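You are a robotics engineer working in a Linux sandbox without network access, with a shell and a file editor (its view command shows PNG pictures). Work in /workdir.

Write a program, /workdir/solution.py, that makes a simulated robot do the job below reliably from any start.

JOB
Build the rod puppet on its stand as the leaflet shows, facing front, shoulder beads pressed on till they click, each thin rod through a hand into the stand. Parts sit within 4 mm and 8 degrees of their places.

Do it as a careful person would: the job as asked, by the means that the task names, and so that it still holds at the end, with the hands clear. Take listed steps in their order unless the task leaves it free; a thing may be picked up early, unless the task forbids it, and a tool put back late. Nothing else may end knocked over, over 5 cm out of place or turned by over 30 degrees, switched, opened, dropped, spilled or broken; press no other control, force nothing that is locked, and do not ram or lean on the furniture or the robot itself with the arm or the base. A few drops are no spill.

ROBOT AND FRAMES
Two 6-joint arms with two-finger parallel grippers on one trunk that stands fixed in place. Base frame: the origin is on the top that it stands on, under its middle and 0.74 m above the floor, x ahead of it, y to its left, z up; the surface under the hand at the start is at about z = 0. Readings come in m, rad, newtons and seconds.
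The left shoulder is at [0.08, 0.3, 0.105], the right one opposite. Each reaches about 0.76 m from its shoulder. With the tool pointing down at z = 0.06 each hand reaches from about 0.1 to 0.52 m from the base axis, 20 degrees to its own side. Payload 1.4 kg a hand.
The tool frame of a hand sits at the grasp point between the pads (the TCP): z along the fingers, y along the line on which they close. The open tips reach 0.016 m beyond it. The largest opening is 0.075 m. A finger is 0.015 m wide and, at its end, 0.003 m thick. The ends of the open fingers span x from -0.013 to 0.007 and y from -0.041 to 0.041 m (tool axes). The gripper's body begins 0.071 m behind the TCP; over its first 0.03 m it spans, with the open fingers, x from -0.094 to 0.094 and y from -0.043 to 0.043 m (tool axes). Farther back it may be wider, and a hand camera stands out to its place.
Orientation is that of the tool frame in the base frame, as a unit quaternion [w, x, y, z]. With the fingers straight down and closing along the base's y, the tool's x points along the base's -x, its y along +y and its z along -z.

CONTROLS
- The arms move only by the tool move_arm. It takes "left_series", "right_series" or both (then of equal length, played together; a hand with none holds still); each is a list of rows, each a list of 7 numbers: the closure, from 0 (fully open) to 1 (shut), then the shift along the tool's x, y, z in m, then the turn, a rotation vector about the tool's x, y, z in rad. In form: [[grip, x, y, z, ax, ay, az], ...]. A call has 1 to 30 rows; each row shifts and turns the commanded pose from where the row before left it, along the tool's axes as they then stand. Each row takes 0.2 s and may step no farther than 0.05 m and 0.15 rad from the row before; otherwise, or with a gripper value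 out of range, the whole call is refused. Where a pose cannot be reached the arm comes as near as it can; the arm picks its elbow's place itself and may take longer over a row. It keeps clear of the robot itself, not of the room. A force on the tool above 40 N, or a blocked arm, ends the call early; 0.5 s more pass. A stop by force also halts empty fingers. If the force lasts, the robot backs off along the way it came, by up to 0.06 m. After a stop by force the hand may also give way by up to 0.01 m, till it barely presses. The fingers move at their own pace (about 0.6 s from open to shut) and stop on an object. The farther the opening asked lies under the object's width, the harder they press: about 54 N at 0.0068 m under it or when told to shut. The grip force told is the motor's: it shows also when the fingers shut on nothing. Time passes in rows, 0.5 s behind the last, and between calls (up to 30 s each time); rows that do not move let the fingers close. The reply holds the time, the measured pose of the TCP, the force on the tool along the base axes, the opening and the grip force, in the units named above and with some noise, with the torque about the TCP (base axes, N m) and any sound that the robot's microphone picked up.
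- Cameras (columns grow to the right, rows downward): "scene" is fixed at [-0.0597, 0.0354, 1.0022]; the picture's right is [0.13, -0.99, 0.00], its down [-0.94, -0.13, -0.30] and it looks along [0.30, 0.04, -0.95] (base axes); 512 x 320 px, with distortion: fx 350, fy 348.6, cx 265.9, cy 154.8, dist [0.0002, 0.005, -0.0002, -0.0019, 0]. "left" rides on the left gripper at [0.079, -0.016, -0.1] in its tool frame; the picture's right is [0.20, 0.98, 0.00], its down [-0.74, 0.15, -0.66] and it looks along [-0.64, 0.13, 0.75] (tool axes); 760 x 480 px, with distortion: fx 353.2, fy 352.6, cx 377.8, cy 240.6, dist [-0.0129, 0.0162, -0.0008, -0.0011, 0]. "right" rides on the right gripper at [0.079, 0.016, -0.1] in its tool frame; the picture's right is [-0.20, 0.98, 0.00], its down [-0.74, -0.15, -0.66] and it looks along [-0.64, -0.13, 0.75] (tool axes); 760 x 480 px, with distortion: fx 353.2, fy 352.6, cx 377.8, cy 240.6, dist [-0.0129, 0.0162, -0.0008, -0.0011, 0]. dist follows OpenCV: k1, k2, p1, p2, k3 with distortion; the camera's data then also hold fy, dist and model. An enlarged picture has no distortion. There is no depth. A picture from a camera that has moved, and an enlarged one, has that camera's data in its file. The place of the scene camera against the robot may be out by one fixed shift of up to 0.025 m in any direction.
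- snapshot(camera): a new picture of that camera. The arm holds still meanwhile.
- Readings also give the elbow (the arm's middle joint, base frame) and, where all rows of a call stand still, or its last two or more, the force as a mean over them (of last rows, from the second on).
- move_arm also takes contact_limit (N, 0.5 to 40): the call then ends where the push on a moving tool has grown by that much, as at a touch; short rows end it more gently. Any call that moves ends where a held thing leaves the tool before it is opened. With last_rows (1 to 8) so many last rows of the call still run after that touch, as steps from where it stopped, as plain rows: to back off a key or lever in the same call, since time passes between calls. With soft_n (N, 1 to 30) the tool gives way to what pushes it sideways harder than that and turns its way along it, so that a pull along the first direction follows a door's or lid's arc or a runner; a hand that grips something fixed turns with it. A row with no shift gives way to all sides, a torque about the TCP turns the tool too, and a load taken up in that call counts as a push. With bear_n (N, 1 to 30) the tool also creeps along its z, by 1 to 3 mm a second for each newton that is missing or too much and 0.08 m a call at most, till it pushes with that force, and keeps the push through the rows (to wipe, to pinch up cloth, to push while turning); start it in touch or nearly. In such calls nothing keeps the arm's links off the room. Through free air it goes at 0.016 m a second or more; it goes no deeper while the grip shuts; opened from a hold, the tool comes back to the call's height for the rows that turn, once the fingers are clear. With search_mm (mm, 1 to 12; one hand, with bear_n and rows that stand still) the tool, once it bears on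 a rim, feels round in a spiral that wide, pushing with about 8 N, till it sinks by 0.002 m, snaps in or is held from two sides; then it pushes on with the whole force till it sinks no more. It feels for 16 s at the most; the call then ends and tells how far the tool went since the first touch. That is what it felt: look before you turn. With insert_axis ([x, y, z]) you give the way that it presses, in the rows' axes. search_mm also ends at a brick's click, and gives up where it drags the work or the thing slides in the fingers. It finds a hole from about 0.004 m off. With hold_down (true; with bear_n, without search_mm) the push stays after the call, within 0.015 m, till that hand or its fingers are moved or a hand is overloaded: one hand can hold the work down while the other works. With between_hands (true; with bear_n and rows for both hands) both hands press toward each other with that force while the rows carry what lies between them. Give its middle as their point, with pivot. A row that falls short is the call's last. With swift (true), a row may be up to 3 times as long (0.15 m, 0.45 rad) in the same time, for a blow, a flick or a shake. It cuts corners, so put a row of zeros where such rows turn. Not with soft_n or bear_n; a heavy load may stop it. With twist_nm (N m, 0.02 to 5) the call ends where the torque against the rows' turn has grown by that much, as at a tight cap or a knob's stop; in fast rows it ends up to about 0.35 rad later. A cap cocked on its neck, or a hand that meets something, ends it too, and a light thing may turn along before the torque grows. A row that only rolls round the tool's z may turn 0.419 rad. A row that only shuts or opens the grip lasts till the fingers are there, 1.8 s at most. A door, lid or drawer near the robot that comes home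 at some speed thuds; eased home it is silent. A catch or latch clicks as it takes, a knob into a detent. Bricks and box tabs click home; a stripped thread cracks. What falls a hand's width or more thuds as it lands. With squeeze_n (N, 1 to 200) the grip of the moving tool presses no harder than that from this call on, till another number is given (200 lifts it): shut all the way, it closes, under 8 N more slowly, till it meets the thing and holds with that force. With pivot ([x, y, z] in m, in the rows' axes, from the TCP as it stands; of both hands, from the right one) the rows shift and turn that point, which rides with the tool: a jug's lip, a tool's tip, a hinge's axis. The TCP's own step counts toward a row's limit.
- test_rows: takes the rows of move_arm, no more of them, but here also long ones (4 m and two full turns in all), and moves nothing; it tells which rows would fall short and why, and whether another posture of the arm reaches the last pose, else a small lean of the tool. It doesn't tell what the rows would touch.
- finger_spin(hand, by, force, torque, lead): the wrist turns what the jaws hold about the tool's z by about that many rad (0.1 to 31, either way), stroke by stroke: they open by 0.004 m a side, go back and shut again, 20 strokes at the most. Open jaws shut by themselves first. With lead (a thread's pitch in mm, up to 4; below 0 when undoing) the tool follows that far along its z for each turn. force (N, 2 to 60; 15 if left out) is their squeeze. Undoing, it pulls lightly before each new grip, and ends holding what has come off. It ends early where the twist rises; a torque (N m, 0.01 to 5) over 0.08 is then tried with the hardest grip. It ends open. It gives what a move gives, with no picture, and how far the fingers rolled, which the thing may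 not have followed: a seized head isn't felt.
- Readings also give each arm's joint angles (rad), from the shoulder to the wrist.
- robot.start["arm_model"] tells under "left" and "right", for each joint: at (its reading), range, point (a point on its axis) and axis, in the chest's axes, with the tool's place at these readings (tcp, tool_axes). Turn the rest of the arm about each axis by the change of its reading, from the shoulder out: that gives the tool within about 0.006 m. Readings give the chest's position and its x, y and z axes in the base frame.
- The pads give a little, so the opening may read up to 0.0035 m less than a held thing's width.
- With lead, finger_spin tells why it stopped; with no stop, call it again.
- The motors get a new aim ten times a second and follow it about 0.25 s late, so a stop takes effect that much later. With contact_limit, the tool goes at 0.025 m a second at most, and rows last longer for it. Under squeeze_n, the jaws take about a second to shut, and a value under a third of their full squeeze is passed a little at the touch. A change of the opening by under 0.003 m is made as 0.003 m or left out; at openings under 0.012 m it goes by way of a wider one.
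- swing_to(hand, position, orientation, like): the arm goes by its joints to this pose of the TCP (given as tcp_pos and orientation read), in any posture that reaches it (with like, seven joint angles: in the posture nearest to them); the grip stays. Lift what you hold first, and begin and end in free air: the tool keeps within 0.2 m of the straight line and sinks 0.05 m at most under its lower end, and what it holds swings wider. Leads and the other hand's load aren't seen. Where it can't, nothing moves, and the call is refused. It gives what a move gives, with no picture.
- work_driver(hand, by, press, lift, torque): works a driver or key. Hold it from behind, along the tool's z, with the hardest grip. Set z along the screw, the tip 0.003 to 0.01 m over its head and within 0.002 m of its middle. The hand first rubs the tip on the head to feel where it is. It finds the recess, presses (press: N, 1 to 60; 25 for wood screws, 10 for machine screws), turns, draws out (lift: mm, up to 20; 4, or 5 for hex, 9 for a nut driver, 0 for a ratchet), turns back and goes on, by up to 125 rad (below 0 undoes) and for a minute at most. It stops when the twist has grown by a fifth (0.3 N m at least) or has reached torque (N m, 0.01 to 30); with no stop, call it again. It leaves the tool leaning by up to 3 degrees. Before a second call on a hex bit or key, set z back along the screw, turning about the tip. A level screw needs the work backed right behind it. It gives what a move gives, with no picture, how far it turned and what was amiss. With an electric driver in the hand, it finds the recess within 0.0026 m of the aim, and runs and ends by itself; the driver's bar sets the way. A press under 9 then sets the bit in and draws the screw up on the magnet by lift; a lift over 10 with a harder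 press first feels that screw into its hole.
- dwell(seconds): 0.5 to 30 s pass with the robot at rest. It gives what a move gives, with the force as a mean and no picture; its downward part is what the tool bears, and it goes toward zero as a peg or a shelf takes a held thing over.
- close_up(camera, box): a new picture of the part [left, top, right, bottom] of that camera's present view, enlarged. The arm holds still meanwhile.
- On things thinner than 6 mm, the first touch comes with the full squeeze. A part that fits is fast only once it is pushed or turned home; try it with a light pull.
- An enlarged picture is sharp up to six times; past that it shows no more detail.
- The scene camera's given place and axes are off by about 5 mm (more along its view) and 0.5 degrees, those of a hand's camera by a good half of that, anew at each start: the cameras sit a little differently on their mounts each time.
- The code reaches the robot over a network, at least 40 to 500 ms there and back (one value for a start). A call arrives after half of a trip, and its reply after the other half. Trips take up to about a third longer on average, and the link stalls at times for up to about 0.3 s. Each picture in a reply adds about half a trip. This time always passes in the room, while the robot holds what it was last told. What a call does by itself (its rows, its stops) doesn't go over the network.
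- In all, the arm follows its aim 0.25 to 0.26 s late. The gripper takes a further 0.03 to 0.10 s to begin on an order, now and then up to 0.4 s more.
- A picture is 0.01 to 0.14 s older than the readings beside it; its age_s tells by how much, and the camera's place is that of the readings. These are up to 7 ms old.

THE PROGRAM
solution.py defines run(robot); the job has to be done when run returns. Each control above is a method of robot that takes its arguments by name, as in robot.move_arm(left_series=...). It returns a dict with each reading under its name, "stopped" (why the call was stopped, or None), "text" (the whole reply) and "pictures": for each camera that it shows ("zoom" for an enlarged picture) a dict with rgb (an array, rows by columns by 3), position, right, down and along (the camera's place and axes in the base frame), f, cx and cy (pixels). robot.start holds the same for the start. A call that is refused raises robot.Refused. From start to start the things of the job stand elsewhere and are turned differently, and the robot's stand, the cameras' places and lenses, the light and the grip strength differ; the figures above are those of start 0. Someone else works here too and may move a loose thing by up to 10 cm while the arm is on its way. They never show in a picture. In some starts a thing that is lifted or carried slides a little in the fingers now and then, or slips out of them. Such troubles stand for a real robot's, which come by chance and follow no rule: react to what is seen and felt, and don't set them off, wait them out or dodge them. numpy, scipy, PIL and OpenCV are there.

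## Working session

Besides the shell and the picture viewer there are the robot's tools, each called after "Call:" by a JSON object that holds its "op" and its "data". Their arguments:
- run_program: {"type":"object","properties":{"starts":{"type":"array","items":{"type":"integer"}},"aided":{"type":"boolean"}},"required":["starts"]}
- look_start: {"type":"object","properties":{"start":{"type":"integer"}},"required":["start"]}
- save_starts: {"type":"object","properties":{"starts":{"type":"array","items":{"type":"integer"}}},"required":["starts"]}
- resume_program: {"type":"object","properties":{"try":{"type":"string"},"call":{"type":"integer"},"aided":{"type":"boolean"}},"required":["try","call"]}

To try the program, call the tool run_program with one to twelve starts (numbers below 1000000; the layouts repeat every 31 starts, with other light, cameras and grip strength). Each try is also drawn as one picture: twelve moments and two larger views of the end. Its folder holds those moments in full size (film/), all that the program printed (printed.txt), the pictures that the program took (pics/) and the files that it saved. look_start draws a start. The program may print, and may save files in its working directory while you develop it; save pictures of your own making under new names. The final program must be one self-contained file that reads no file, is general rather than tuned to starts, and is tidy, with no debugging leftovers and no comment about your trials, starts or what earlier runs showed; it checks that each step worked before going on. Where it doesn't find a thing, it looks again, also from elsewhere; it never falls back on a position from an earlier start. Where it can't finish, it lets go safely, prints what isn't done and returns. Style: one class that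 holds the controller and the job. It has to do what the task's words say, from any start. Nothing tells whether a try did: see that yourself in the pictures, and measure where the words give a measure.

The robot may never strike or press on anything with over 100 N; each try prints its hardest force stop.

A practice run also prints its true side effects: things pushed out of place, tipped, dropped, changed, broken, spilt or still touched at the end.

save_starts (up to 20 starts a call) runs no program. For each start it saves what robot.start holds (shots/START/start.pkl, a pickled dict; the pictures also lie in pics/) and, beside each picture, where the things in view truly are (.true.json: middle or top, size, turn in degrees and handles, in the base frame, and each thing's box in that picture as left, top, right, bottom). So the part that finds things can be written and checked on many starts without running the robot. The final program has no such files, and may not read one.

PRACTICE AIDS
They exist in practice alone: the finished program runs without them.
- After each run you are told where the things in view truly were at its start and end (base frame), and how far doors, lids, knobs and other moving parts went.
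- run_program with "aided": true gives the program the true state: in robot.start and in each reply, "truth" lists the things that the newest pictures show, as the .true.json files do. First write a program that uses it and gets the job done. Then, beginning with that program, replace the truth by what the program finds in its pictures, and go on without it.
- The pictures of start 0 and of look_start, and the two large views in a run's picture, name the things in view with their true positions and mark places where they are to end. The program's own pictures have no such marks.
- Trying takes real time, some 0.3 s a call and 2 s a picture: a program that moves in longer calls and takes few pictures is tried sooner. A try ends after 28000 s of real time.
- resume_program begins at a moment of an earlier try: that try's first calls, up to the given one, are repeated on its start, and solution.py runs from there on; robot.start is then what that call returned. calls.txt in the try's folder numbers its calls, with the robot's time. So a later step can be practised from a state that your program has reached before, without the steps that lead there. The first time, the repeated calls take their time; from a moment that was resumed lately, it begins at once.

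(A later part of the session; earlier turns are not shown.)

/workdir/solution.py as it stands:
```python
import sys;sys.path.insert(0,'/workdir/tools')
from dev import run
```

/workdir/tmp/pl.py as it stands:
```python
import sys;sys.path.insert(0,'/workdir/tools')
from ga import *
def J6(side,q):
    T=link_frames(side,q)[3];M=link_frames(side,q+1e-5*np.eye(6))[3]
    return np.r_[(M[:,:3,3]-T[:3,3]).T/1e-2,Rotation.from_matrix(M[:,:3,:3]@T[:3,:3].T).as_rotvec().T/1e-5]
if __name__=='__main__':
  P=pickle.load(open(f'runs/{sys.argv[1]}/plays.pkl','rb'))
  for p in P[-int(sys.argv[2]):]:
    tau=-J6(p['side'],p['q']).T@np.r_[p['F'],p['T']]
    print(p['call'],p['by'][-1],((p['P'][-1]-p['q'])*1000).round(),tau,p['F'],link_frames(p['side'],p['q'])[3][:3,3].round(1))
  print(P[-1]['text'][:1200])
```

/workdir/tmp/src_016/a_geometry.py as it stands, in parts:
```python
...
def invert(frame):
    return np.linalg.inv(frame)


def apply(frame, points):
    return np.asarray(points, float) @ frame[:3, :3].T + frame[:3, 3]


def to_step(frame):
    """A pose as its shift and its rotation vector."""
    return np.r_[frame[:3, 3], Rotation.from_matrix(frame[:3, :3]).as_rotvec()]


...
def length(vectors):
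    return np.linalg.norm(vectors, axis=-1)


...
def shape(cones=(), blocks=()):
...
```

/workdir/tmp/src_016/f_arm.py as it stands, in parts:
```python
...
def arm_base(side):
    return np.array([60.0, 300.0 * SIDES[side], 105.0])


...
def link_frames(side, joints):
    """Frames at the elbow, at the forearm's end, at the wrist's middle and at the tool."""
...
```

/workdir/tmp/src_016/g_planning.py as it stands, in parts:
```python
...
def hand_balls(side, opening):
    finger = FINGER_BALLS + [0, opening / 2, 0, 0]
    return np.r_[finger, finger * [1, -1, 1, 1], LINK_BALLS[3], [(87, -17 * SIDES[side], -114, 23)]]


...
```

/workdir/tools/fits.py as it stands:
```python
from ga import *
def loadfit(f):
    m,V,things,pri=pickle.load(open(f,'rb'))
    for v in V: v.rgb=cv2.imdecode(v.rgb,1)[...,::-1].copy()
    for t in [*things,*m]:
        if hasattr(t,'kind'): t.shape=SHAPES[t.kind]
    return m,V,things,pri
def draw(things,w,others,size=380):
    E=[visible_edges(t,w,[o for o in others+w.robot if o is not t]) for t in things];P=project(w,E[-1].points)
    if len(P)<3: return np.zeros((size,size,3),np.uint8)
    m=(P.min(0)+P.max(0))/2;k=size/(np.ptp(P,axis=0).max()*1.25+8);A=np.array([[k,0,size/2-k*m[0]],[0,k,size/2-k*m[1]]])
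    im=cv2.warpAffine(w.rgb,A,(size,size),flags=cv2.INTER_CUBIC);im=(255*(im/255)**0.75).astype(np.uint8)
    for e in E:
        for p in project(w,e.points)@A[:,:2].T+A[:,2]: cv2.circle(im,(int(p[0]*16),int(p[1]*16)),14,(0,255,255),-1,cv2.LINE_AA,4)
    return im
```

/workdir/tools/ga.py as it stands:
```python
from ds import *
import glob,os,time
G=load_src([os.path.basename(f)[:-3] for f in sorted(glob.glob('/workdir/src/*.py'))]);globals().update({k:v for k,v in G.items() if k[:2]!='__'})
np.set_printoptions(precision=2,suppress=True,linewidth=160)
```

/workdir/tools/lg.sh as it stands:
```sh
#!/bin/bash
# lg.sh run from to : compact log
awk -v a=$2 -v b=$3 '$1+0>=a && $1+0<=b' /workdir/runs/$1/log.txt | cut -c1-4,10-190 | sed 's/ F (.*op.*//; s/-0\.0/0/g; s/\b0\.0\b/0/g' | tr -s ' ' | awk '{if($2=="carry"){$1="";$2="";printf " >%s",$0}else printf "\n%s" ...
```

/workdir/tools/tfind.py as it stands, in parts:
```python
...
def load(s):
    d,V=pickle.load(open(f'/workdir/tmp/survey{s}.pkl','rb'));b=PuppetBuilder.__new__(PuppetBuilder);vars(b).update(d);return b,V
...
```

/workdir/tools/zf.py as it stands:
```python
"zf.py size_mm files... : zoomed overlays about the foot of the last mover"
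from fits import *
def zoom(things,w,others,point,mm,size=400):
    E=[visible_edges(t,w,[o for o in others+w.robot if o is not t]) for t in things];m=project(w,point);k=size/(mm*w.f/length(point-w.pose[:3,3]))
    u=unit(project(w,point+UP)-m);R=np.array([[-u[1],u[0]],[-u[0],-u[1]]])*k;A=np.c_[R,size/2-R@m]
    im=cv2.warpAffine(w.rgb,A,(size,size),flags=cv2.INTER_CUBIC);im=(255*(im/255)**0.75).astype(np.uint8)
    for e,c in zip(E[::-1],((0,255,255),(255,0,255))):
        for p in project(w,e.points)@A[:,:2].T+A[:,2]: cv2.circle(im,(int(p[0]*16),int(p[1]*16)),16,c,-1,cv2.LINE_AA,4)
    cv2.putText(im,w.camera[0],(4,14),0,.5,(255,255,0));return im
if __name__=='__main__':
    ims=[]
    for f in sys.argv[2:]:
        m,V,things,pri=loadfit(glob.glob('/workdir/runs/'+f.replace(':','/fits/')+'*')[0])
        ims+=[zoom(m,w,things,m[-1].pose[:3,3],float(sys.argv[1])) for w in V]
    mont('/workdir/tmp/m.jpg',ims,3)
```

View /workdir/tmp/m.jpg

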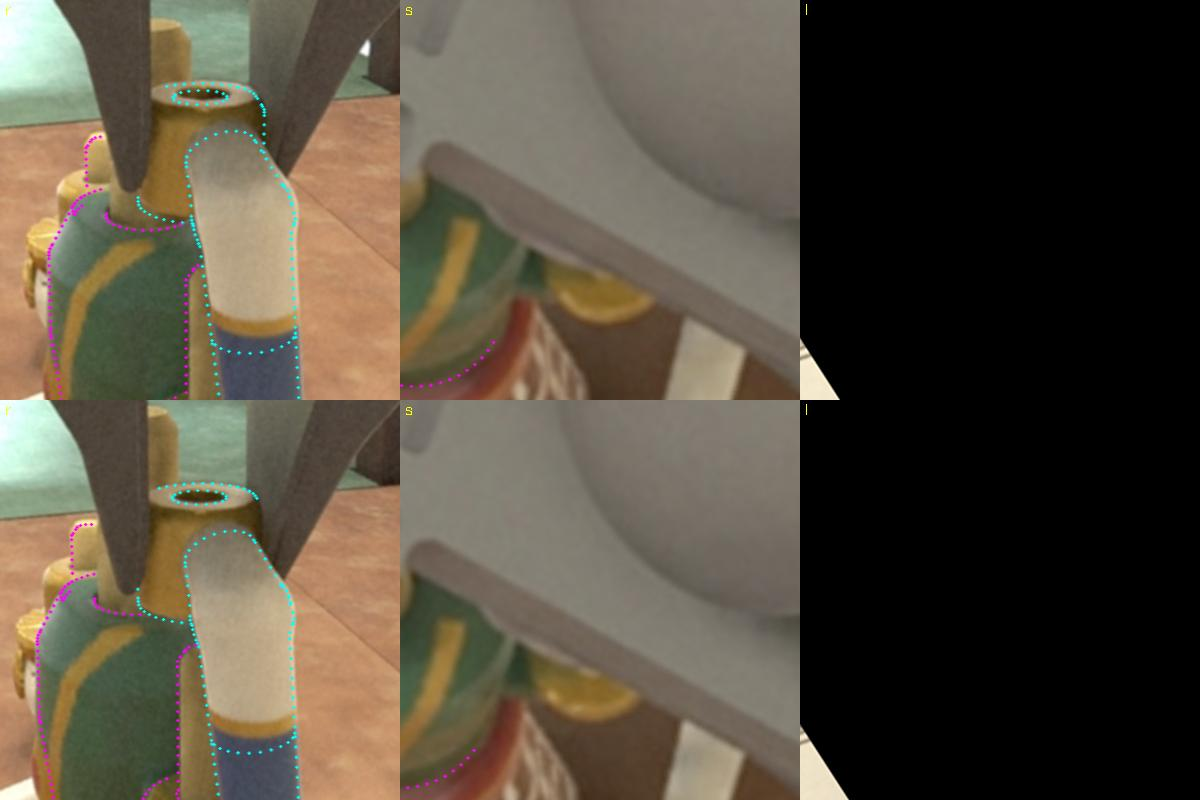

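```bash
cd /workdir; export OPENBLAS_NUM_THREADS=1; cat > tmp/q.py <<'E'
import sys;sys.path.insert(0,'/workdir/tmp')
from pl import *
for r in sys.argv[1:]:
  P=pickle.load(open(f'runs/{r}/plays.pkl','rb'));grp=[]
  for i,p in enumerate(P):
    if 'press' in p['by']: grp.append(p)
    elif grp:
        T0=link_frames(grp[0]['side'],grp[0]['q0'])[3];g=grp[-2];T=link_frames(g['side'],g['q'])[3]
        print(r[4:],g['call'],g['side'][0],'n',len(grp)-1,'snap' if 'snap' in g['text'] else '-','Fz',[round(x['F'][2]) for x in grp],'F',g['F'][:2],'d',(T[:3,3]-T0[:3,3]).round(1),'rot',np.degrees(to_step(T@invert(T0))[3:]).round(1),'toolz',T0[:3,2].round(1));grp=[]
E
python tmp/q.py 017_start{0,1,3,5,6} | tr -s ' '; python tools/zf.py 50 017_start6:0606_bead 017_start6:0610_bead 017_start6:0889_bead
```

```text
start0 355 r n 4 snap Fz [4, 6, 12, 14, -1] F [1.6, 1.6] d [-2.1 -0.4 -6.4] rot [-1. 0.6 0.3] toolz [ 0.3 0.5 -0.8]
start0 394 r n 4 snap Fz [3, 7, 11, 14, -1] F [0.1, -0.2] d [-4.1 -4. -7.4] rot [-1.7 1.4 0.2] toolz [ 0.5 0.3 -0.8]
start1 390 r n 5 snap Fz [5, 5, 9, 12, 15, -3] F [0.6, 0.8] d [-3.3 -1. -8.5] rot [-0.6 1.9 0.1] toolz [ 0.3 0.4 -0.9]
start1 432 r n 4 snap Fz [3, 7, 10, 12, 1] F [-0.3, 0.2] d [-5.3 -3. -8. ] rot [-1. 2.4 -0.2] toolz [ 0.5 0.3 -0.8]
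start3 355 l n 4 - Fz [4, 8, 11, 15, -1] F [0.1, -0.2] d [-5.8 3.8 -7.7] rot [1.5 2.2 0.4] toolz [ 0.4 -0.5 -0.8]
start3 381 l n 4 snap Fz [4, 7, 10, 17, -1] F [2.0, -0.4] d [-3.9 3.2 -7.6] rot [1.4 1.8 0.2] toolz [ 0.4 -0.5 -0.8]
start3 420 r n 4 snap Fz [5, 8, 13, 14, 0] F [-1.1, -0.6] d [-4. -3.8 -8.1] rot [-1.6 1.1 0.2] toolz [ 0.4 0.5 -0.7]
start5 392 r n 4 snap Fz [4, 7, 10, 14, -3] F [0.7, 0.2] d [-4.7 -0.6 -4.7] rot [-0.6 1.5 0.5] toolz [ 0.6 -0.1 -0.8]
start5 434 r n 4 snap Fz [5, 8, 13, 15, -2] F [0.0, -0.2] d [-2.4 -5.1 -7.3] rot [-2.1 1.1 -0.4] toolz [ 0.1 0.6 -0.8]
start6 558 r n 6 snap Fz [4, 6, 12, 15, 19, 23, 1] F [1.5, 3.1] d [ -2.8 -3.7 -14.9] rot [-2.7 1.3 -0. ] toolz [ 0.2 0.6 -0.7]
start6 603 r n 4 - Fz [3, 8, 11, 16, 0] F [1.1, -0.4] d [-5.3 -5.3 -8.8] rot [-2.1 1.6 0.2] toolz [ 0.4 0.4 -0.8]
start6 621 r n 4 - Fz [5, 8, 12, 16, -1] F [1.2, 1.0] d [-5.5 -5.7 -9.7] rot [-2.3 1.8 0.3] toolz [ 0.4 0.4 -0.8]
start6 636 r n 4 - Fz [2, 9, 12, 14, -1] F [-0.7, -0.5] d [-5.2 -4.7 -8.6] rot [-2.1 1.7 0.1] toolz [ 0.4 0.4 -0.8]
start6 654 r n 4 - Fz [2, 6, 12, 15, 0] F [-0.8, -1.5] d [-5.3 -5.7 -6.7] rot [-1.9 1.6 0.1] toolz [ 0.4 0.4 -0.8]
start6 671 r n 5 - Fz [6, 8, 11, 14, 19, 2] F [-1.9, -1.0] d [-4.7 -5.4 -7.5] rot [-2.1 1.3 0.2] toolz [ 0.4 0.4 -0.8]
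start6 706 r n 5 - Fz [4, 8, 14, 15, 18, -1] F [-0.2, -0.9] d [-5.3 -5.9 -9.2] rot [-2.3 1.5 0.3] toolz [ 0.4 0.4 -0.8]
start6 723 r n 3 - Fz [3, 7, 10, -2] F [-2.0, -2.7] d [-4.2 -5.7 -6.4] rot [-1.9 1.3 -0.1] toolz [ 0.4 0.4 -0.8]
start6 740 r n 4 - Fz [7, 9, 12, 17, -1] F [1.8, 1.3] d [-4.5 -5.2 -9.6] rot [-2.2 1.6 0.1] toolz [ 0.4 0.4 -0.8]
start6 770 r n 3 - Fz [4, 6, 13, -1] F [1.1, 0.8] d [-4.5 -4.6 -5.7] rot [-1.7 1.3 0.2] toolz [ 0.4 0.4 -0.8]
start6 787 r n 3 - Fz [7, 9, 10, 0] F [-0.4, -1.0] d [-4.9 -4.5 -7.1] rot [-1.9 1.6 0.1] toolz [ 0.4 0.4 -0.8]
start6 802 r n 3 - Fz [2, 6, 9, -2] F [-3.1, -3.6] d [-4.8 -5.2 -6.7] rot [-1.7 1.2 0. ] toolz [ 0.4 0.4 -0.8]
start6 818 r n 3 - Fz [2, 6, 11, 0] F [-1.7, -3.1] d [-4.5 -4.8 -5.9] rot [-1.7 1.3 0.2] toolz [ 0.4 0.4 -0.8]
start6 834 r n 3 - Fz [2, 7, 10, -2] F [-1.4, -1.7] d [-5.4 -5.8 -6.7] rot [-2. 1.4 0.1] toolz [ 0.4 0.4 -0.8]
start6 848 r n 4 - Fz [4, 8, 12, 17, -2] F [2.4, 1.3] d [-4.1 -6. -7.3] rot [-2.1 1.5 0.1] toolz [ 0.4 0.3 -0.9]
start6 863 r n 3 - Fz [3, 8, 12, -1] F [0.1, -0.5] d [-5.2 -4.8 -6.6] rot [-1.9 1.4 0.3] toolz [ 0.4 0.3 -0.9]
start6 883 r n 4 snap Fz [6, 9, 12, 14, -2] F [-1.1, -0.6] d [-4.2 -4.7 -6.1] rot [-1.8 1.1 0.2] toolz [ 0.3 0.4 -0.8]
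```

View /workdir/tmp/m.jpg

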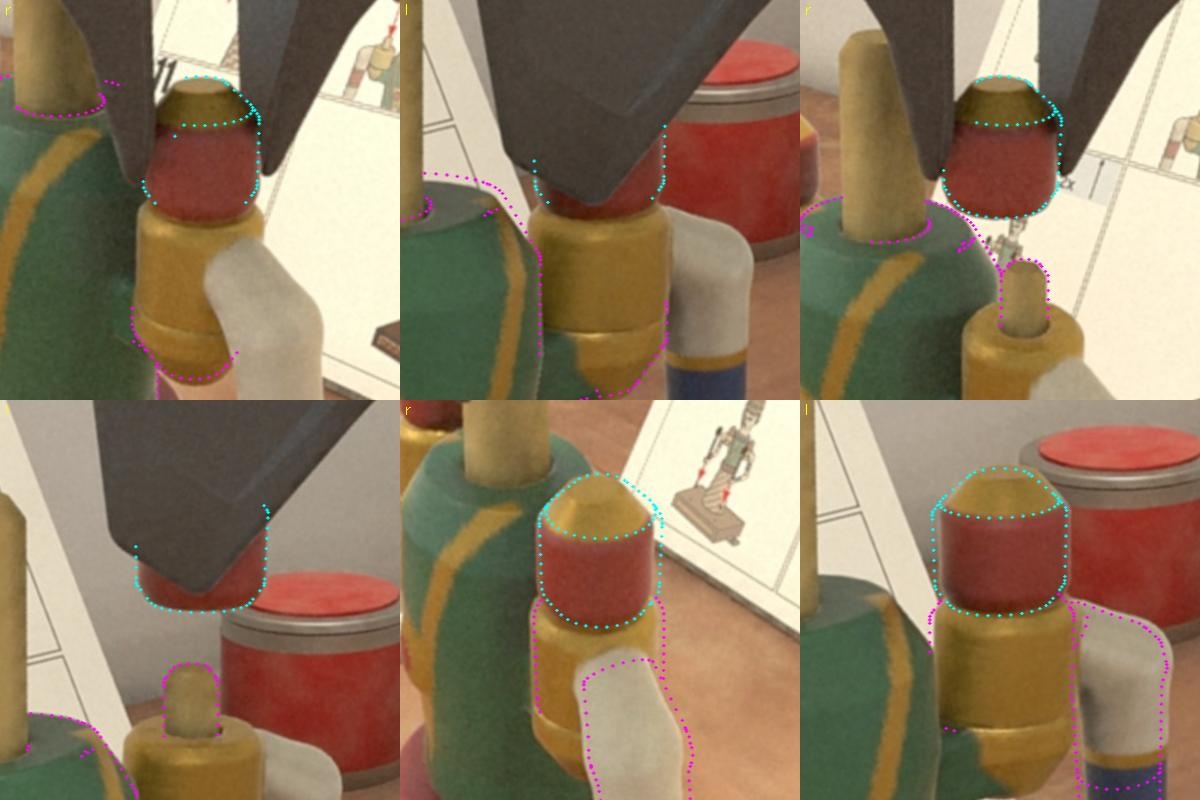

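```bash
cd /workdir; export OPENBLAS_NUM_THREADS=1; tools/lg.sh 017_start6 1032 1092 | cut -c1-260 | grep -v "fit [a-z]* red arm s[0-9/]* d([^)]*) r([^)]*)$" | awk '!(($2=="fit") && seen[$1]++)'; echo; tools/lg.sh 017_start4 50 690 | grep -E "bead|explore|TEXT" | cut -c1-120 | awk '!(($2=="fit") && seen[$1]++)' | head -60
```

```text
1032 fit sl sash s52/323 d(-1.1 1.0 0.1) r(0.5 -0.1 0) torso s61/203 d(-0.4 -0.2 -0.4) r(-0.4 -0.4 2.7)
1032 home torso True (0.8 -1.1 -0.5) yaw 3.1
1032 === STEP a first thin rod cpu 215
1035 plan first thin rod right tilt -59 w12 cost 6.4 at(425 -247 7) (0.00)
1039 fit r thin rod s91/74 d(-1.8 6.8 0.3) r(0.1 0 0)
1043 fit r thin rod s87/83 d(-0.7 0.1 0) r(-0.2 0.3 0)
1045 picked op 10.8 off (1.1 0 0.2)
1049 fit r thin rod s86/83 d(-1.6 0.1 -0.1) r(-0.2 0.7 0)
1056 fit ll red arm s71/450 d(-1.4 1.0 1.4) r(-0.4 -1.8 -0.2) thin rod s70/89 d(4.0 -4.1 2.4) r(-0.7 -0.7 0)
1056 measured (8.3 -2.4 23.0) tilt (-1.4 0.2) (-1.9 0.4) > 8.0 (1.0 0.2 9.1)
1061 fit ll red arm s68/476 d(-1.1 0.9 1.0) r(0 -1.3 -0.1) thin rod s70/113 d(2.0 -1.3 -0.7) r(-0.6 -0.4 0)
1061 measured (0.5 0.1 8.0) tilt (-1.6 0) (-1.4 0) > 3.0 (-0.2 -0.8 0.7) > 3.0 (-0.4 -0.4 1.6) > -2.0 (-0.4 -0.2 0.7) > -2.8 (-0.4 -0.2 0.6) > 7.0 (-0.5 -0.2 9.5)
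1070 fit ll red arm s72/464 d(-1.1 0.7 1.1) r(0.1 -1.5 -0.1) thin rod s68/102 d(-0.7 0.7 -0.1) r(-0.8 -0.5 0)
1070 measured (-1.9 1.2 10.8) tilt (-1.7 -0.5) (-1.5 -0.1) > 3.0 (-0.6 0.7 5.3) > 3.0 (-0.4 0.4 5.3) > -2.0 (0 1.1 -1.6) > -5.1 (0 1.6 -6.0) > 0 (-0.4 2.0 0.8) > 0 (-0.9 1.1 -0.2) > 0 (0.2 0.9 -0.8) > 0 (-1.1 1.3 0.1) > 0 (0.4 1.2 2.1) > 0 (-0.2 -0.5 -1.7)
1082 SETBACK measure Setback the left arm was stopped
1087 fit r thin rod s87/82 d(-1.1 -0.6 0) r(-0.4 0.6 0)
1091 TEXT left hand out of reach, approached as far as the arm can: row 14 (row 14: joint 4 at its end (1 is at the shoulder); short by 0.007 m and 0.087 rad)
1091 SETBACK measure Setback the left arm was stopped
1092 fit r thin rod s87/82 d(-0.9 -0.7 -0.1) r(-0.3 0.4 0)

 50 explore 1 [('left', True), ('left', 0)]
 50 find first bead False ('0.09', '(232 -4 0)')
 50 find second bead False ('0.09', '(232 -4 0)')
 53 explore 1 [('right', True), ('right', 0)]
 53 find first bead False ('0.07', '(40 -451 0)')
 53 find second bead False ('0.07', '(40 -451 0)')
 55 explore 0 [('right', True)]
 55 find first bead False ('0.19', '(40 -452 -0)')
 55 find second bead False ('0.19', '(40 -452 -0)')
 59 explore 1 [('right', True), ('right', 0)]
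 59 find first bead True ('0.43', '(40 -452 -0)')
 59 find second bead False ('0.19', '(209 -508 -0)')
 62 explore 1 [('right', True), ('right', 0)]
 62 find second bead True ('0.39', '(209 -508 -0)')
 70 FORGET bead
 85 find second bead False ('0.05', '(250 401 -0)')
 87 explore 0 [('right', True)]
 87 find second bead True ('0.30', '(209 -508 0)')
 251 FORGET bead
 266 find second bead False ('0.05', '(249 402 -0)')
 268 explore 0 [('left', True)]
 268 find second bead False ('0.08', '(249 402 -0)')
 271 explore 1 [('left', True), ('left', 0)]
 271 find second bead False ('0.04', '(254 399 0)')
 273 explore 0 [('right', True)]
 273 find second bead False ('0.04', '(254 399 0)')
 275 explore 0 [('left', True)]
 275 find second bead False ('0.04', '(254 399 0)')
 278 explore 0 [('right', True)]
 278 find second bead False ('0.07', '(254 399 0)')
 280 explore 0 [('right', True)]
 280 find second bead True ('0.53', '(209 -507 0)')
 357 FORGET bead
 372 find second bead False ('0.05', '(400 -150 -0)')
 374 explore 0 [('right', True)]
 374 find second bead False ('0.05', '(400 -150 -0)')
 376 explore 0 [('left', True)]
 376 find second bead False ('0.05', '(400 -150 -0)')
 378 explore 0 [('right', True)]
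 378 find second bead True ('0.28', '(209 -508 0)')
 472 === STEP a first bead cpu 137
 475 plan first bead right tilt -29 w14 cost 4.1 at(40 -452 -0) (0.00)
 479 fit r bead s85/86 d(-0.3 0.3 0) r(0 0 0)
 483 fit r bead s89/76 d(0.2 -0.3 0) r(0 0 0)
 485 TEXT right hand out of reach, approached as far as the arm can: row 5 (row 5: the arm would meet the robot's body; 
 490 plan first bead right tilt -24 w14 cost 4.7 at(39 -452 -0) (0.00)
 495 fit r bead s85/89 d(-1.0 -3.6 0) r(0 0 0)
 497 TEXT right hand out of reach, approached as far as the arm can: row 4 (row 4: the arm would meet the robot's body; 
 502 plan first bead right tilt -24 w14 cost 4.4 at(38 -456 -0) (0.00)
 507 fit r bead s86/88 d(0.2 0 0) r(0 0 0)
 509 TEXT right hand out of reach, approached as far as the arm can: row 4 (row 4: the arm would meet the robot's body; 
 514 plan first bead right tilt -24 w14 cost 4.4 at(39 -456 -0) (0.00)
 518 fit r bead s85/88 d(0.2 0.3 0) r(0 0 0)
 522 fit r bead s85/83 d(-0.3 -0.2 0) r(0 0 0)
 526 SETBACK pick Missing the bead is not between the fingers
 526 FORGET bead
 547 find first bead False ('0.05', '(408 -108 0)')
 549 explore 0 [('left', True)]
 549 find first bead False ('0.05', '(408 -108 0)')
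 551 explore 0 [('right', True)]
```

```bash
cd /workdir; export OPENBLAS_NUM_THREADS=1; ls tmp | tr '\n' ' '; cat > tmp/q.py <<'E'
import sys;sys.path.insert(0,'/workdir/tmp')
from pl import *
P=pickle.load(open(f'runs/{sys.argv[1]}/plays.pkl','rb'))
for p in P:
  if int(sys.argv[2])<=p['call']<=int(sys.argv[3]):
    print(p['call'],p['side'][0],p['by'][-1][:5],len(p['P']),'cmd-q',((p['P'][-1]-p['q'])*1000).round().astype(int),'q0',p['q0'].round(2),'q',p['q'].round(2),link_frames(p['side'],p['q'])[3][:3,3].round(),[l[58:230] for l in p['text'].split('\n') if 'reach' in l])
E
python tmp/q.py 017_start6 1082 1091 | tr -s ' '; python tmp/q.py 017_start4 481 526 | tr -s ' ' | grep -v sweep | head -22;  python tmp/q.py 017_start5 566 573 | tr -s ' '
```

```text
a.png all.pkl b.png b_guess.py c.png c.py e.py e1.py e2.py e3.py err0.pkl err13.pkl err8.pkl fr.pkl fr.py g0.pkl g13.pkl h0.pkl h10.pkl h13.pkl h3.pkl h8.pkl k.py l.py loc0.pkl loc13.pkl loc8.pkl m.jpg m.png m1.py m2.py m3.py m4.py m5.py m6.py m7.py o1 o2 pl.py q.py resume.txt self.pkl self2.pkl self3.pkl selfa.py shade0.pkl sim.pkl src_016 survey0.pkl survey1.pkl survey10.pkl survey13.pkl survey2.pkl survey3.pkl survey4.pkl survey5.pkl survey6.pkl survey7.pkl survey8.pkl survey9.pkl t.py t1.py t2.py t3.py t4.py things0.pkl things1.pkl things10.pkl things13.pkl things2.pkl things3.pkl things4.pkl things5.pkl things6.pkl things7.pkl things8.pkl things9.pkl world0.pkl world1.pkl world10.pkl world13.pkl world2.pkl world3.pkl world4.pkl world5.pkl world6.pkl world7.pkl world8.pkl world9.pkl 1082 l sweep 30 cmd-q [ 2342 -661 439 -2325 -1133 -2694] q0 [ 0.48 0.03 2.3 0.83 -1.29 -1.85] q [-3.01 -0.51 1.83 3.46 0.74 2.21] [140. 172. 439.] []
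1083 r glide 7 cmd-q [ 1 17 -22 21 -3 1] q0 [ 1.13 0.25 1.69 0.34 -0.64 0.46] q [ 1.13 0.25 1.58 0.45 -0.64 0.46] [337. 98. 183.] []
1084 r glide 7 cmd-q [ 4 -3 -24 25 -9 3] q0 [ 1.13 0.25 1.58 0.45 -0.64 0.46] q [ 1.13 0.25 1.49 0.54 -0.63 0.46] [338. 97. 209.] []
1085 r glide 7 cmd-q [ 0 18 -21 21 -2 0] q0 [ 1.13 0.25 1.49 0.54 -0.63 0.46] q [ 1.13 0.25 1.39 0.63 -0.63 0.46] [337. 96. 234.] []
1086 r glide 7 cmd-q [ 2 26 -34 31 -6 2] q0 [ 1.13 0.25 1.39 0.63 -0.63 0.46] q [ 1.13 0.27 1.26 0.74 -0.63 0.46] [337. 96. 258.] []
1089 r sweep 6 cmd-q [ 1 -26 20 -23 -3 -8] q0 [ 1.13 0.27 1.26 0.74 -0.63 0.46] q [ 1.13 0.24 1.32 0.69 -0.63 0.45] [337. 93. 256.] []
1091 l sweep 40 cmd-q [ 1584 -359 126 -1481 -304 -2266] q0 [-3.03 -0.52 1.84 3.45 0.71 2.23] q [-2.88 -0.61 1.85 2.76 0.63 1.96] [141. 187. 325.] ['row 14 (row 14: joint 4 at its end (1 is at the shoulder); short by 0.007 m and 0.087 rad)']
481 r glide 5 cmd-q [ 5 18 22 10 5 8] q0 [-2.19 -0.55 2.51 1.18 0.52 -1.71] q [-2.19 -0.54 2.58 1.06 0.52 -1.7 ] [ 12. -444. 35.] []
484 r glide 7 cmd-q [10 12 29 17 3 15] q0 [-2.19 -0.54 2.58 1.06 0.52 -1.7 ] q [-2.19 -0.53 2.6 1.02 0.52 -1.71] [ 11. -445. 28.] []
485 r glide 6 cmd-q [12 1 32 39 4 21] q0 [-2.19 -0.53 2.6 1.02 0.52 -1.71] q [-2.19 -0.53 2.6 1.03 0.52 -1.71] [ 11. -445. 28.] [" row 5 (row 5: the arm would meet the robot's body; short by 0.003 m and 0.017 rad)"]
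486 r glide 5 cmd-q [ 0 -14 -33 32 1 1] q0 [-2.19 -0.53 2.6 1.03 0.52 -1.71] q [-2.19 -0.53 2.58 1.06 0.52 -1.71] [ 13. -443. 33.] []
487 r glide 9 cmd-q [ 0 -17 -37 -1 3 -3] q0 [-2.19 -0.53 2.58 1.06 0.52 -1.71] q [-2.19 -0.55 2.49 1.21 0.52 -1.7 ] [ 18. -436. 56.] []
491 r open_ 3 cmd-q [ 5 1 -5 0 -3 0] q0 [-0. -0.6 1.75 1.45 0. -0. ] q [-0.01 -0.6 1.75 1.45 0. -0. ] [ 217. -300. 249.] []
496 r glide 4 cmd-q [ -7 9 13 -12 -4 -8] q0 [-1.58 -0.53 2.44 1.25 -0.42 1.72] q [-1.59 -0.51 2.48 1.18 -0.42 1.71] [ 30. -443. 50.] []
497 r glide 5 cmd-q [ -8 14 33 -26 -1 -9] q0 [-1.59 -0.51 2.48 1.18 -0.42 1.71] q [-1.6 -0.49 2.53 1.1 -0.42 1.7 ] [ 29. -446. 36.] [" row 4 (row 4: the arm would meet the robot's body; short by 0.004 m and 0.0 rad)"]
498 r glide 8 cmd-q [ -1 -18 -37 17 -4 -3] q0 [-1.6 -0.49 2.53 1.1 -0.42 1.7 ] q [-1.6 -0.51 2.45 1.22 -0.41 1.71] [ 29. -442. 58.] []
503 r open_ 3 cmd-q [ 0 1 -5 1 2 0] q0 [-0.01 -0.6 1.75 1.45 -0. 0.01] q [-0.01 -0.6 1.75 1.45 -0.01 0.01] [ 216. -302. 249.] []
508 r glide 4 cmd-q [-11 10 15 -19 0 1] q0 [-1.59 -0.62 2.48 1.14 -0.41 1.32] q [-1.59 -0.61 2.53 1.09 -0.41 1.32] [ 29. -442. 52.] []
509 r glide 5 cmd-q [ -8 19 48 -33 0 3] q0 [-1.59 -0.61 2.53 1.09 -0.41 1.32] q [-1.59 -0.61 2.57 1.01 -0.42 1.32] [ 28. -448. 42.] [" row 4 (row 4: the arm would meet the robot's body; short by 0.007 m and 0.0 rad)"]
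510 r glide 7 cmd-q [ 3 -24 -41 14 -2 -4] q0 [-1.59 -0.61 2.57 1.01 -0.42 1.32] q [-1.6 -0.6 2.5 1.11 -0.42 1.32] [ 28. -443. 58.] []
515 r open_ 3 cmd-q [ 4 0 -3 -2 -2 5] q0 [-0. -0.6 1.75 1.45 -0.01 0.01] q [-0.01 -0.6 1.75 1.45 -0. 0. ] [ 217. -302. 248.] []
519 r glide 4 cmd-q [ -2 10 12 -14 2 6] q0 [-2.02 -0.64 2.49 1.13 0.4 -1.33] q [-2.02 -0.63 2.53 1.07 0.4 -1.34] [ 20. -442. 52.] []
520 r glide 5 cmd-q [-5 14 23 8 5 6] q0 [-2.02 -0.63 2.53 1.07 0.4 -1.34] q [-2.02 -0.61 2.6 0.96 0.4 -1.33] [ 16. -449. 37.] []
523 r glide 7 cmd-q [-3 12 32 18 1 -4] q0 [-2.02 -0.61 2.6 0.96 0.4 -1.33] q [-2.03 -0.6 2.62 0.92 0.4 -1.34] [ 13. -452. 31.] []
524 r glide 7 cmd-q [ 0 7 33 46 1 2] q0 [-2.03 -0.6 2.62 0.92 0.4 -1.34] q [-2.03 -0.61 2.62 0.92 0.4 -1.34] [ 13. -452. 31.] []
525 r glide 7 cmd-q [-5 20 34 49 2 0] q0 [-2.03 -0.61 2.62 0.92 0.4 -1.34] q [-2.03 -0.61 2.62 0.92 0.4 -1.34] [ 13. -452. 31.] []
526 r open_ 3 cmd-q [-4 2 7 -1 -2 -3] q0 [-2.03 -0.61 2.62 0.92 0.4 -1.34] q [-2.03 -0.61 2.62 0.93 0.4 -1.33] [ 15. -451. 32.] []
566 l open_ 3 cmd-q [-2 0 -4 0 1 -2] q0 [ 0. -0.6 1.75 1.45 0. 0. ] q [ 0. -0.6 1.75 1.45 0. 0. ] [216. 301. 250.] []
568 l sweep 31 cmd-q [ -8 4 16 -12 21 -15] q0 [ 0. -0.6 1.75 1.45 0. 0. ] q [-2.26 -0.42 2.38 1.32 0.74 -1.78] [ 33. 142. 84.] []
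571 l glide 5 cmd-q [ -1 5 20 -16 24 9] q0 [-2.26 -0.42 2.38 1.32 0.74 -1.78] q [-2.23 -0.41 2.45 1.22 0.74 -1.75] [ 35. 138. 65.] []
572 l glide 7 cmd-q [ -3 12 29 -40 20 6] q0 [-2.23 -0.41 2.45 1.22 0.74 -1.75] q [-2.24 -0.36 2.55 1.08 0.74 -1.76] [ 35. 139. 34.] ["row 6 (row 6: the arm would meet the robot's body; short by 0.004 m and 0.0 rad)"]
573 l glide 7 cmd-q [ 3 -18 -34 29 -3 -2] q0 [-2.24 -0.36 2.55 1.08 0.74 -1.76] q [-2.24 -0.39 2.49 1.18 0.75 -1.76] [ 37. 139. 54.] []
```

```bash
cd /workdir; export OPENBLAS_NUM_THREADS=1; cat tmp/selfa.py | head -40; python - <<'E'
import sys;sys.path.insert(0,'/workdir/tmp')
from pl import *
for f in ('self','self2','self3'):
    d=pickle.load(open(f'tmp/{f}.pkl','rb'));print(f,type(d),len(d),[np.shape(x) for x in d][:4] if len(d)<10 else d[0])
P=pickle.load(open(f'runs/017_start6/plays.pkl','rb'))
print([p['raw'] for p in P if p['call']==1082])
E
grep -l test_rows tmp/*.py runs/*/solution.py runs/*/calls.txt
```

```text
import sys;sys.path.insert(0,'/workdir/tools')
from ga import *
L,oj=pickle.load(open('/workdir/tmp/self.pkl','rb'))
def seg(P,a,b):
    d=b-a;t=np.clip((P-a)@d/(d@d),0,1);return length(P-a-t[:,None]*d)
R=[]
for k,q,g,t in L:
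    c='ok' if 'short' not in t else 'body' if 'body' in t else 'other' if 'other arm' in t else 'noclear' if 'no clear' in t else 'lim'
    F=link_frames('left',np.array(q));H=hand_balls('left',75);P=apply(F[3],H[:,:3]);r=H[:,3]
    W=np.r_[apply(F[2],LINK_BALLS[2][:,:3]),F[1][None,:3,3]];wr=np.r_[LINK_BALLS[2][:,3],48]
    base=arm_base('left');sh=base+20*np.array([np.cos(q[0]),np.sin(q[0]),0])
    f=[(seg(P,base*[1,1,0],base)-r).min(),(seg(W,base*[1,1,0],base)-wr).min(),(seg(P,sh,F[0][:3,3])-r).min(),(seg(W,sh,F[0][:3,3])-wr).min(),(seg(P,F[0][:3,3],apply(F[1],(0,0,-60)))-r).min(),
       min((length(P[:,:2])-r).min(),(length(W[:,:2])-wr).min(),length(F[0][:2,3])-55),g]
    R.append((c,f,q,F[3][:3,3]))
for c in('body','other','noclear'):
    print(c)
    for cc,f,q,p in R:
        if cc==c: print(' ',np.round(f).astype(int),np.round(q,1),p.round())
A=np.array([f for c,f,q,p in R if c=='ok'])
print(np.sort(A,0)[:8].round())
runs/004_start0/solution.py
runs/010_start0/solution.py
runs/004_start0/calls.txt
runs/010_start0/calls.txt
runs/015_start0/calls.txtTraceback (most recent call last):
    result = a.shape
             ^^^^^^^
AttributeError: 'list' object has no attribute 'shape'

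During handling of the above exception, another exception occurred:

Traceback (most recent call last):
  File "<stdin>", line 4, in <module>
ValueError: setting an array element with a sequence. The requested array has an inhomogeneous shape after 2 dimensions. The detected shape was (550, 4) + inhomogeneous part.
```

```bash
cd /workdir; export OPENBLAS_NUM_THREADS=1; sed -n 1,60p runs/010_start0/solution.py | cut -c1-220; ls runs/015_start0; python - <<'E'
import sys;sys.path.insert(0,'/workdir/tmp')
from pl import *
for f in ('self2','self3'):
    d=pickle.load(open(f'tmp/{f}.pkl','rb'));print(f,type(d),len(d),str(d[0])[:500])
P=pickle.load(open(f'runs/017_start6/plays.pkl','rb'))
print([p['raw'] for p in P if p['call']==1082])
E
```

```text
import sys;sys.path.insert(0,'/workdir/tools')
from ga import *
def run(robot):
    b=PuppetBuilder(robot);arm,oth=b.arms
    b.sweep(oth,[oth.joints-[0,.6,0,0,0,0]]);b.sweep(arm,[arm.joints-[0,.6,0,0,0,0]]);b.regain(arm)
    b.sweep(oth,[np.array([.9,0,1.3,1.0,0,0])]);b.sweep(arm,[FOLDED])
    rng=np.random.default_rng(0);Q=rng.uniform(JOINT_LOW+.05,JOINT_HIGH-.05,(40000,6));Q[:,0]=rng.uniform(-2.2,1,len(Q))
    O=arm_things(oth,oth.joints,75)+b.room;L=[];T0=link_frames('left',arm.command)[3];n=[0,0,0]
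    for q in Q:
        if arm_clearance(arm,q[None],75,[],5)[0]<1: continue
        T=link_frames('left',q)[3];g=arm_clearance(arm,q[None],75,O,100)[0]
        near=length(apply(T,[0,0,-60])-arm_base('left'))<260
        k=0 if -15<g<50 and not near else 1 if g>80 and near else 2 if g>80 else -1
        if k<0 or n[k]>=(120,300,130)[k]: continue
        n[k]+=1
        try: t=robot.test_rows(left_series=[[0,*(to_step(invert(T0)@T)/[1000,1000,1000,1,1,1]).tolist()]])['text']
        except robot.Refused as e: t='REF '+str(e)
        L.append((k,q,g,t))
    pickle.dump((L,oth.joints),open('/workdir/tmp/self.pkl','wb'))
calls.txt
film
film.png
pics
printed.txt
solution.py
self2 <class 'list'> 500 (array([ 0.9 , -0.5 ,  1.75,  1.2 ,  0.  ,  0.  ]), array([ 1.37,  0.02,  2.43, -0.2 ,  0.83,  0.7 ]), "right hand would fall short: row 30 (row 30: the arm would meet the robot's body; short by 0.007 m and 0.017 rad; no clear posture reaches the last pose from here; it does with the tool turned by [-0.209, -0.122, 0.105] rad about the base axes)")
self3 <class 'tuple'> 2 [array([ 1.35,  0.  ,  2.41, -0.16,  0.8 ,  0.67]), array([ 1.67, -0.59,  2.32,  0.23, -0.8 ,  0.99]), array([ 1.64, -0.23,  1.61,  0.19,  0.23,  0.5 ]), array([ 1.71, -0.28,  1.98,  0.15,  0.29,  1.01]), array([ 1.7 ,  0.02,  1.57,  1.1 , -0.47,  0.8 ]), array([ 1.56, -0.27,  2.32,  0.85, -0.16,  1.26]), array([ 0.96, -0.39,  1.92,  0.94,  0.07,  0.43]), array([ 0.99, -0.34,  1.99,  0.83,  0.1 ,  0.6 ]), array([ 1.01, -0.29,  2.06,  0.73,  0.13,  0.77]), array([ 1.04, -0.25,  2.13,  0.62,  0.16
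[[-0.12, -1.103, 0.0, 1.765, 0.846, 0.845, 0.929]]
```

```bash
cd /workdir; export OPENBLAS_NUM_THREADS=1; python - <<'E'
import sys;sys.path.insert(0,'/workdir/tmp')
from pl import *
for side,q,op in [('right',[-2.19,-0.53,2.6,1.03,0.52,-1.71],30),('right',[-1.6,-0.49,2.53,1.1,-0.42,1.7],30),('right',[-1.59,-0.61,2.57,1.01,-0.42,1.32],30),('right',[-2.03,-0.61,2.62,0.92,0.4,-1.34],30),('left',[-2.24,-0.36,2.55,1.08,0.74,-1.76],53)]:
    F=link_frames(side,np.array(q));H=hand_balls(side,op);C=apply(F[3],H[:,:3]);loc=apply(invert(F[0]),C);loc[:,2]-=np.clip(loc[:,2],-264,0)
    out=C-arm_base(side)*[1,1,0];pl=length(out-np.clip(out,(0,-85,20),(0,85,20)))
    for nm,d in (('upper',length(loc)),('turret',length(out-75*UP)-15),('plate',pl+np.maximum(H[:,2]+60,0)),('plate0',pl)):
        k=(d-H[:,3]).argmin();print(nm,round(d[k]-H[k,3]),H[k].round(),out[k].round(),end=' | ')
    print()
E
```

```text
upper 71 [ -6.  35. -78.  18.] [-57. -92.  95.] | turret 77 [ -6.  35. -78.  18.] [-57. -92.  95.] | plate 72 [ -4.  27. -58.  12.] [ -54. -105.   78.] | plate0 56 [-13.  18.  -1.   3.] [ -30. -134.   34.] | 
upper 74 [ -6. -35. -78.  18.] [  -1. -112.  109.] | turret 84 [ -6. -35. -78.  18.] [  -1. -112.  109.] | plate 69 [ -4. -27. -58.  12.] [  -9. -120.   90.] | plate0 50 [  5. -18.  -1.   3.] [ -25. -130.   35.] | 
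upper 67 [ -6. -35. -78.  18.] [ -12. -104.  113.] | turret 78 [ -6. -35. -78.  18.] [ -12. -104.  113.] | plate 72 [ -4. -27. -58.  12.] [ -17. -114.   95.] | plate0 55 [  4. -18.  -8.   3.] [ -29. -129.   47.] | 
upper 72 [ -6.  35. -78.  18.] [ -42. -101.  100.] | turret 79 [ -6.  35. -78.  18.] [ -42. -101.  100.] | plate 70 [ -4.  27. -58.  12.] [ -42. -114.   82.] | plate0 61 [  2.  21. -25.   6.] [ -42. -127.   50.] | 
upper 79 [ -6.  35. -78.  18.] [ -49. -105.   95.] | turret 85 [ -6.  35. -78.  18.] [ -49. -105.   95.] | plate 63 [ -4.  38. -58.  12.] [ -36. -108.   79.] | plate0 47 [ 4. 30. -8.  3.] [ -17. -130.   37.] | 
```

```bash
cd /workdir; cat > tools/st.sh <<'E'
#!/bin/bash
# st.sh NNN : measures per step and setbacks
for d in $(ls -dv /workdir/runs/$1_start*); do [ -f $d/log.txt ] || continue; echo -n "${d##*start}: "; awk '/=== STEP/{if(n)printf "%s%d%s ",n,c,(p>1||(p&&n~/^f/)?"p"p:"");n=($5=="f"?"f":"")substr($6,1,3)(($6=="first"||$6=="second")?substr($7,1,1):"");sub("fir","1",n);sub("sec","2",n);c=0;p=0}/measured/{c++}/picked/{p++}END{printf "%s%d p%d\n",n,c,p}' $d/log.txt; grep -E "SETBACK|FORGET|ERROR|REFUSED|STOPPED|TEXT|SHUN" $d/log.txt | grep -v "heard: snap" | cut -c1-4,10-${3:-130} | head -${2:-8}; done
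E
chmod +x tools/st.sh; tools/st.sh 017 0; grep -h "home" runs/017_start{0,1,3,5}/log.txt | cut -c16- | sort | awk '{k=$1$2;sub(/.*True/,"");sub(" yaw","");if(k!=p)printf "\n%s",k;p=k;printf "%s;",$0}'
```

```text
0: mai2 ski3 sas2 tor2 red2 blu2 1b2 2b2 ftor0p1 col2 hea2p2 cro2 ftor0 1t3 2t3 p1
1: mai2 ski3 sas2 tor2 red2 blu2 1b4 2b2 ftor0p1 col2 hea2 cro5 ftor0 1t3 2t3 p1
3: mai3 ski2 sas2 tor2 red2 blu2 1b5 2b2 ftor0 col2 hea3 cro2 ftor0 1t3 2t6 p1
4: mai2 ski4 sas2 tor2p2 red5 blu2 1b0 p0
5: mai2 ski6 sas2 tor2 red2 blu3 1b2 2b2 ftor0p1 col2 hea2 cro4 ftor0 1t3 2t3 p1
6: mai3 ski2 sas2 tor2 red3 blu21 1b3 2b36 ftor0p1 col2 hea2 cro2 ftor0 1t3 p1

bluearm (0.0 -0.2 -0.5) -1.5; (0.1 -0.1 0.1) -0.5; (0.1 -0.2 0.1) 0.9; (0.2 0.1 0.2) 0.2;
collarTrue (-0.2 0.1 -0.6) -49.5; (-0.4 0.2 -0.0) -50.0; (-0.9 -0.3 0.2) -129.9; (0.1 -0.8 0.3) -120.1;
crownTrue (-0.4 0.2 -0.4) -179.9; (-0.7 -0.2 -0.4) -110.2; (-0.7 -0.2 -0.5) -120.3; (-1.0 0.1 -0.2) -60.0;
firstbead (-0.0 -0.5 0.1) -29.9; (0.1 -0.4 -0.4) -130.2; (0.2 -0.1 -0.1) -130.4; (0.3 -0.3 0.1) -20.2;
firstthin (0.4 0.4 0.9) -60.6; (1.3 0.3 0.1) -110.6; (2.2 -2.3 -1.0) -80.7; (4.0 2.3 -0.4) -110.2;
headTrue (-0.3 -0.1 0.7) -0.5; (-0.8 -0.2 0.5) 0.6; (0.5 0.5 0.4) -0.1; (1.0 -0.8 0.6) -0.0;
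mainrod (-0.3 0.0 -0.3) -109.9; (-0.4 0.0 1.1) -60.6; (-0.4 0.3 -0.7) -80.4; (0.0 0.3 1.5) -30.6;
redarm (-0.1 -0.5 0.3) -0.2; (0.3 0.2 0.2) 0.6; (0.4 -0.5 -0.2) -6.0; (0.6 0.3 -0.2) 0.1;
sashTrue (-0.1 0.3 1.7) -60.3; (-0.7 -0.0 1.7) -80.2; (-0.7 1.1 0.3) -109.9; (-1.0 -0.3 1.2) -129.9;
secondbead (0.1 0.6 0.0) -50.4; (0.4 0.4 -0.2) -29.6; (0.4 0.5 -0.3) -50.0; (5.5 4.5 -3.6) -39.9;
secondthin (-0.2 1.2 -0.0) -40.5; (1.1 0.5 -0.2) -40.8; (2.7 0.4 -1.5) -49.6; (8.2 1.4 -2.1) -79.7;
skirtTrue (-0.4 1.2 0.1) 179.5; (-0.8 0.6 0.5) -129.9; (-1.9 -0.1 0.5) -100.8; (0.8 -0.8 -0.1) -99.7;
torsoTrue (-0.1 -0.5 0.1) -1.5; (-0.4 -0.2 -0.1) -14.4; (-0.4 1.7 0.2) 0.2; (-0.5 -0.7 0.7) -1.1; (-0.6 0.4 -0.3) 4.1; (-0.7 -1.1 0.6) 0.4; (0.3 0.5 -0.5) -1.1; (0.4 -0.1 0.1) -0.3; (0.4 0.8 -0.7) 0.4; (0.5 -0.1 0.3) 1.3; (0.6 -0.5 0.2) 1.3; (0.7 0.5 -0.5) -1.4; (0.8 -1.0 -1.2) -5.3; (0.8 0.3 0.8) -0.5; (0.9 -0.0 0.1) -1.1;
```

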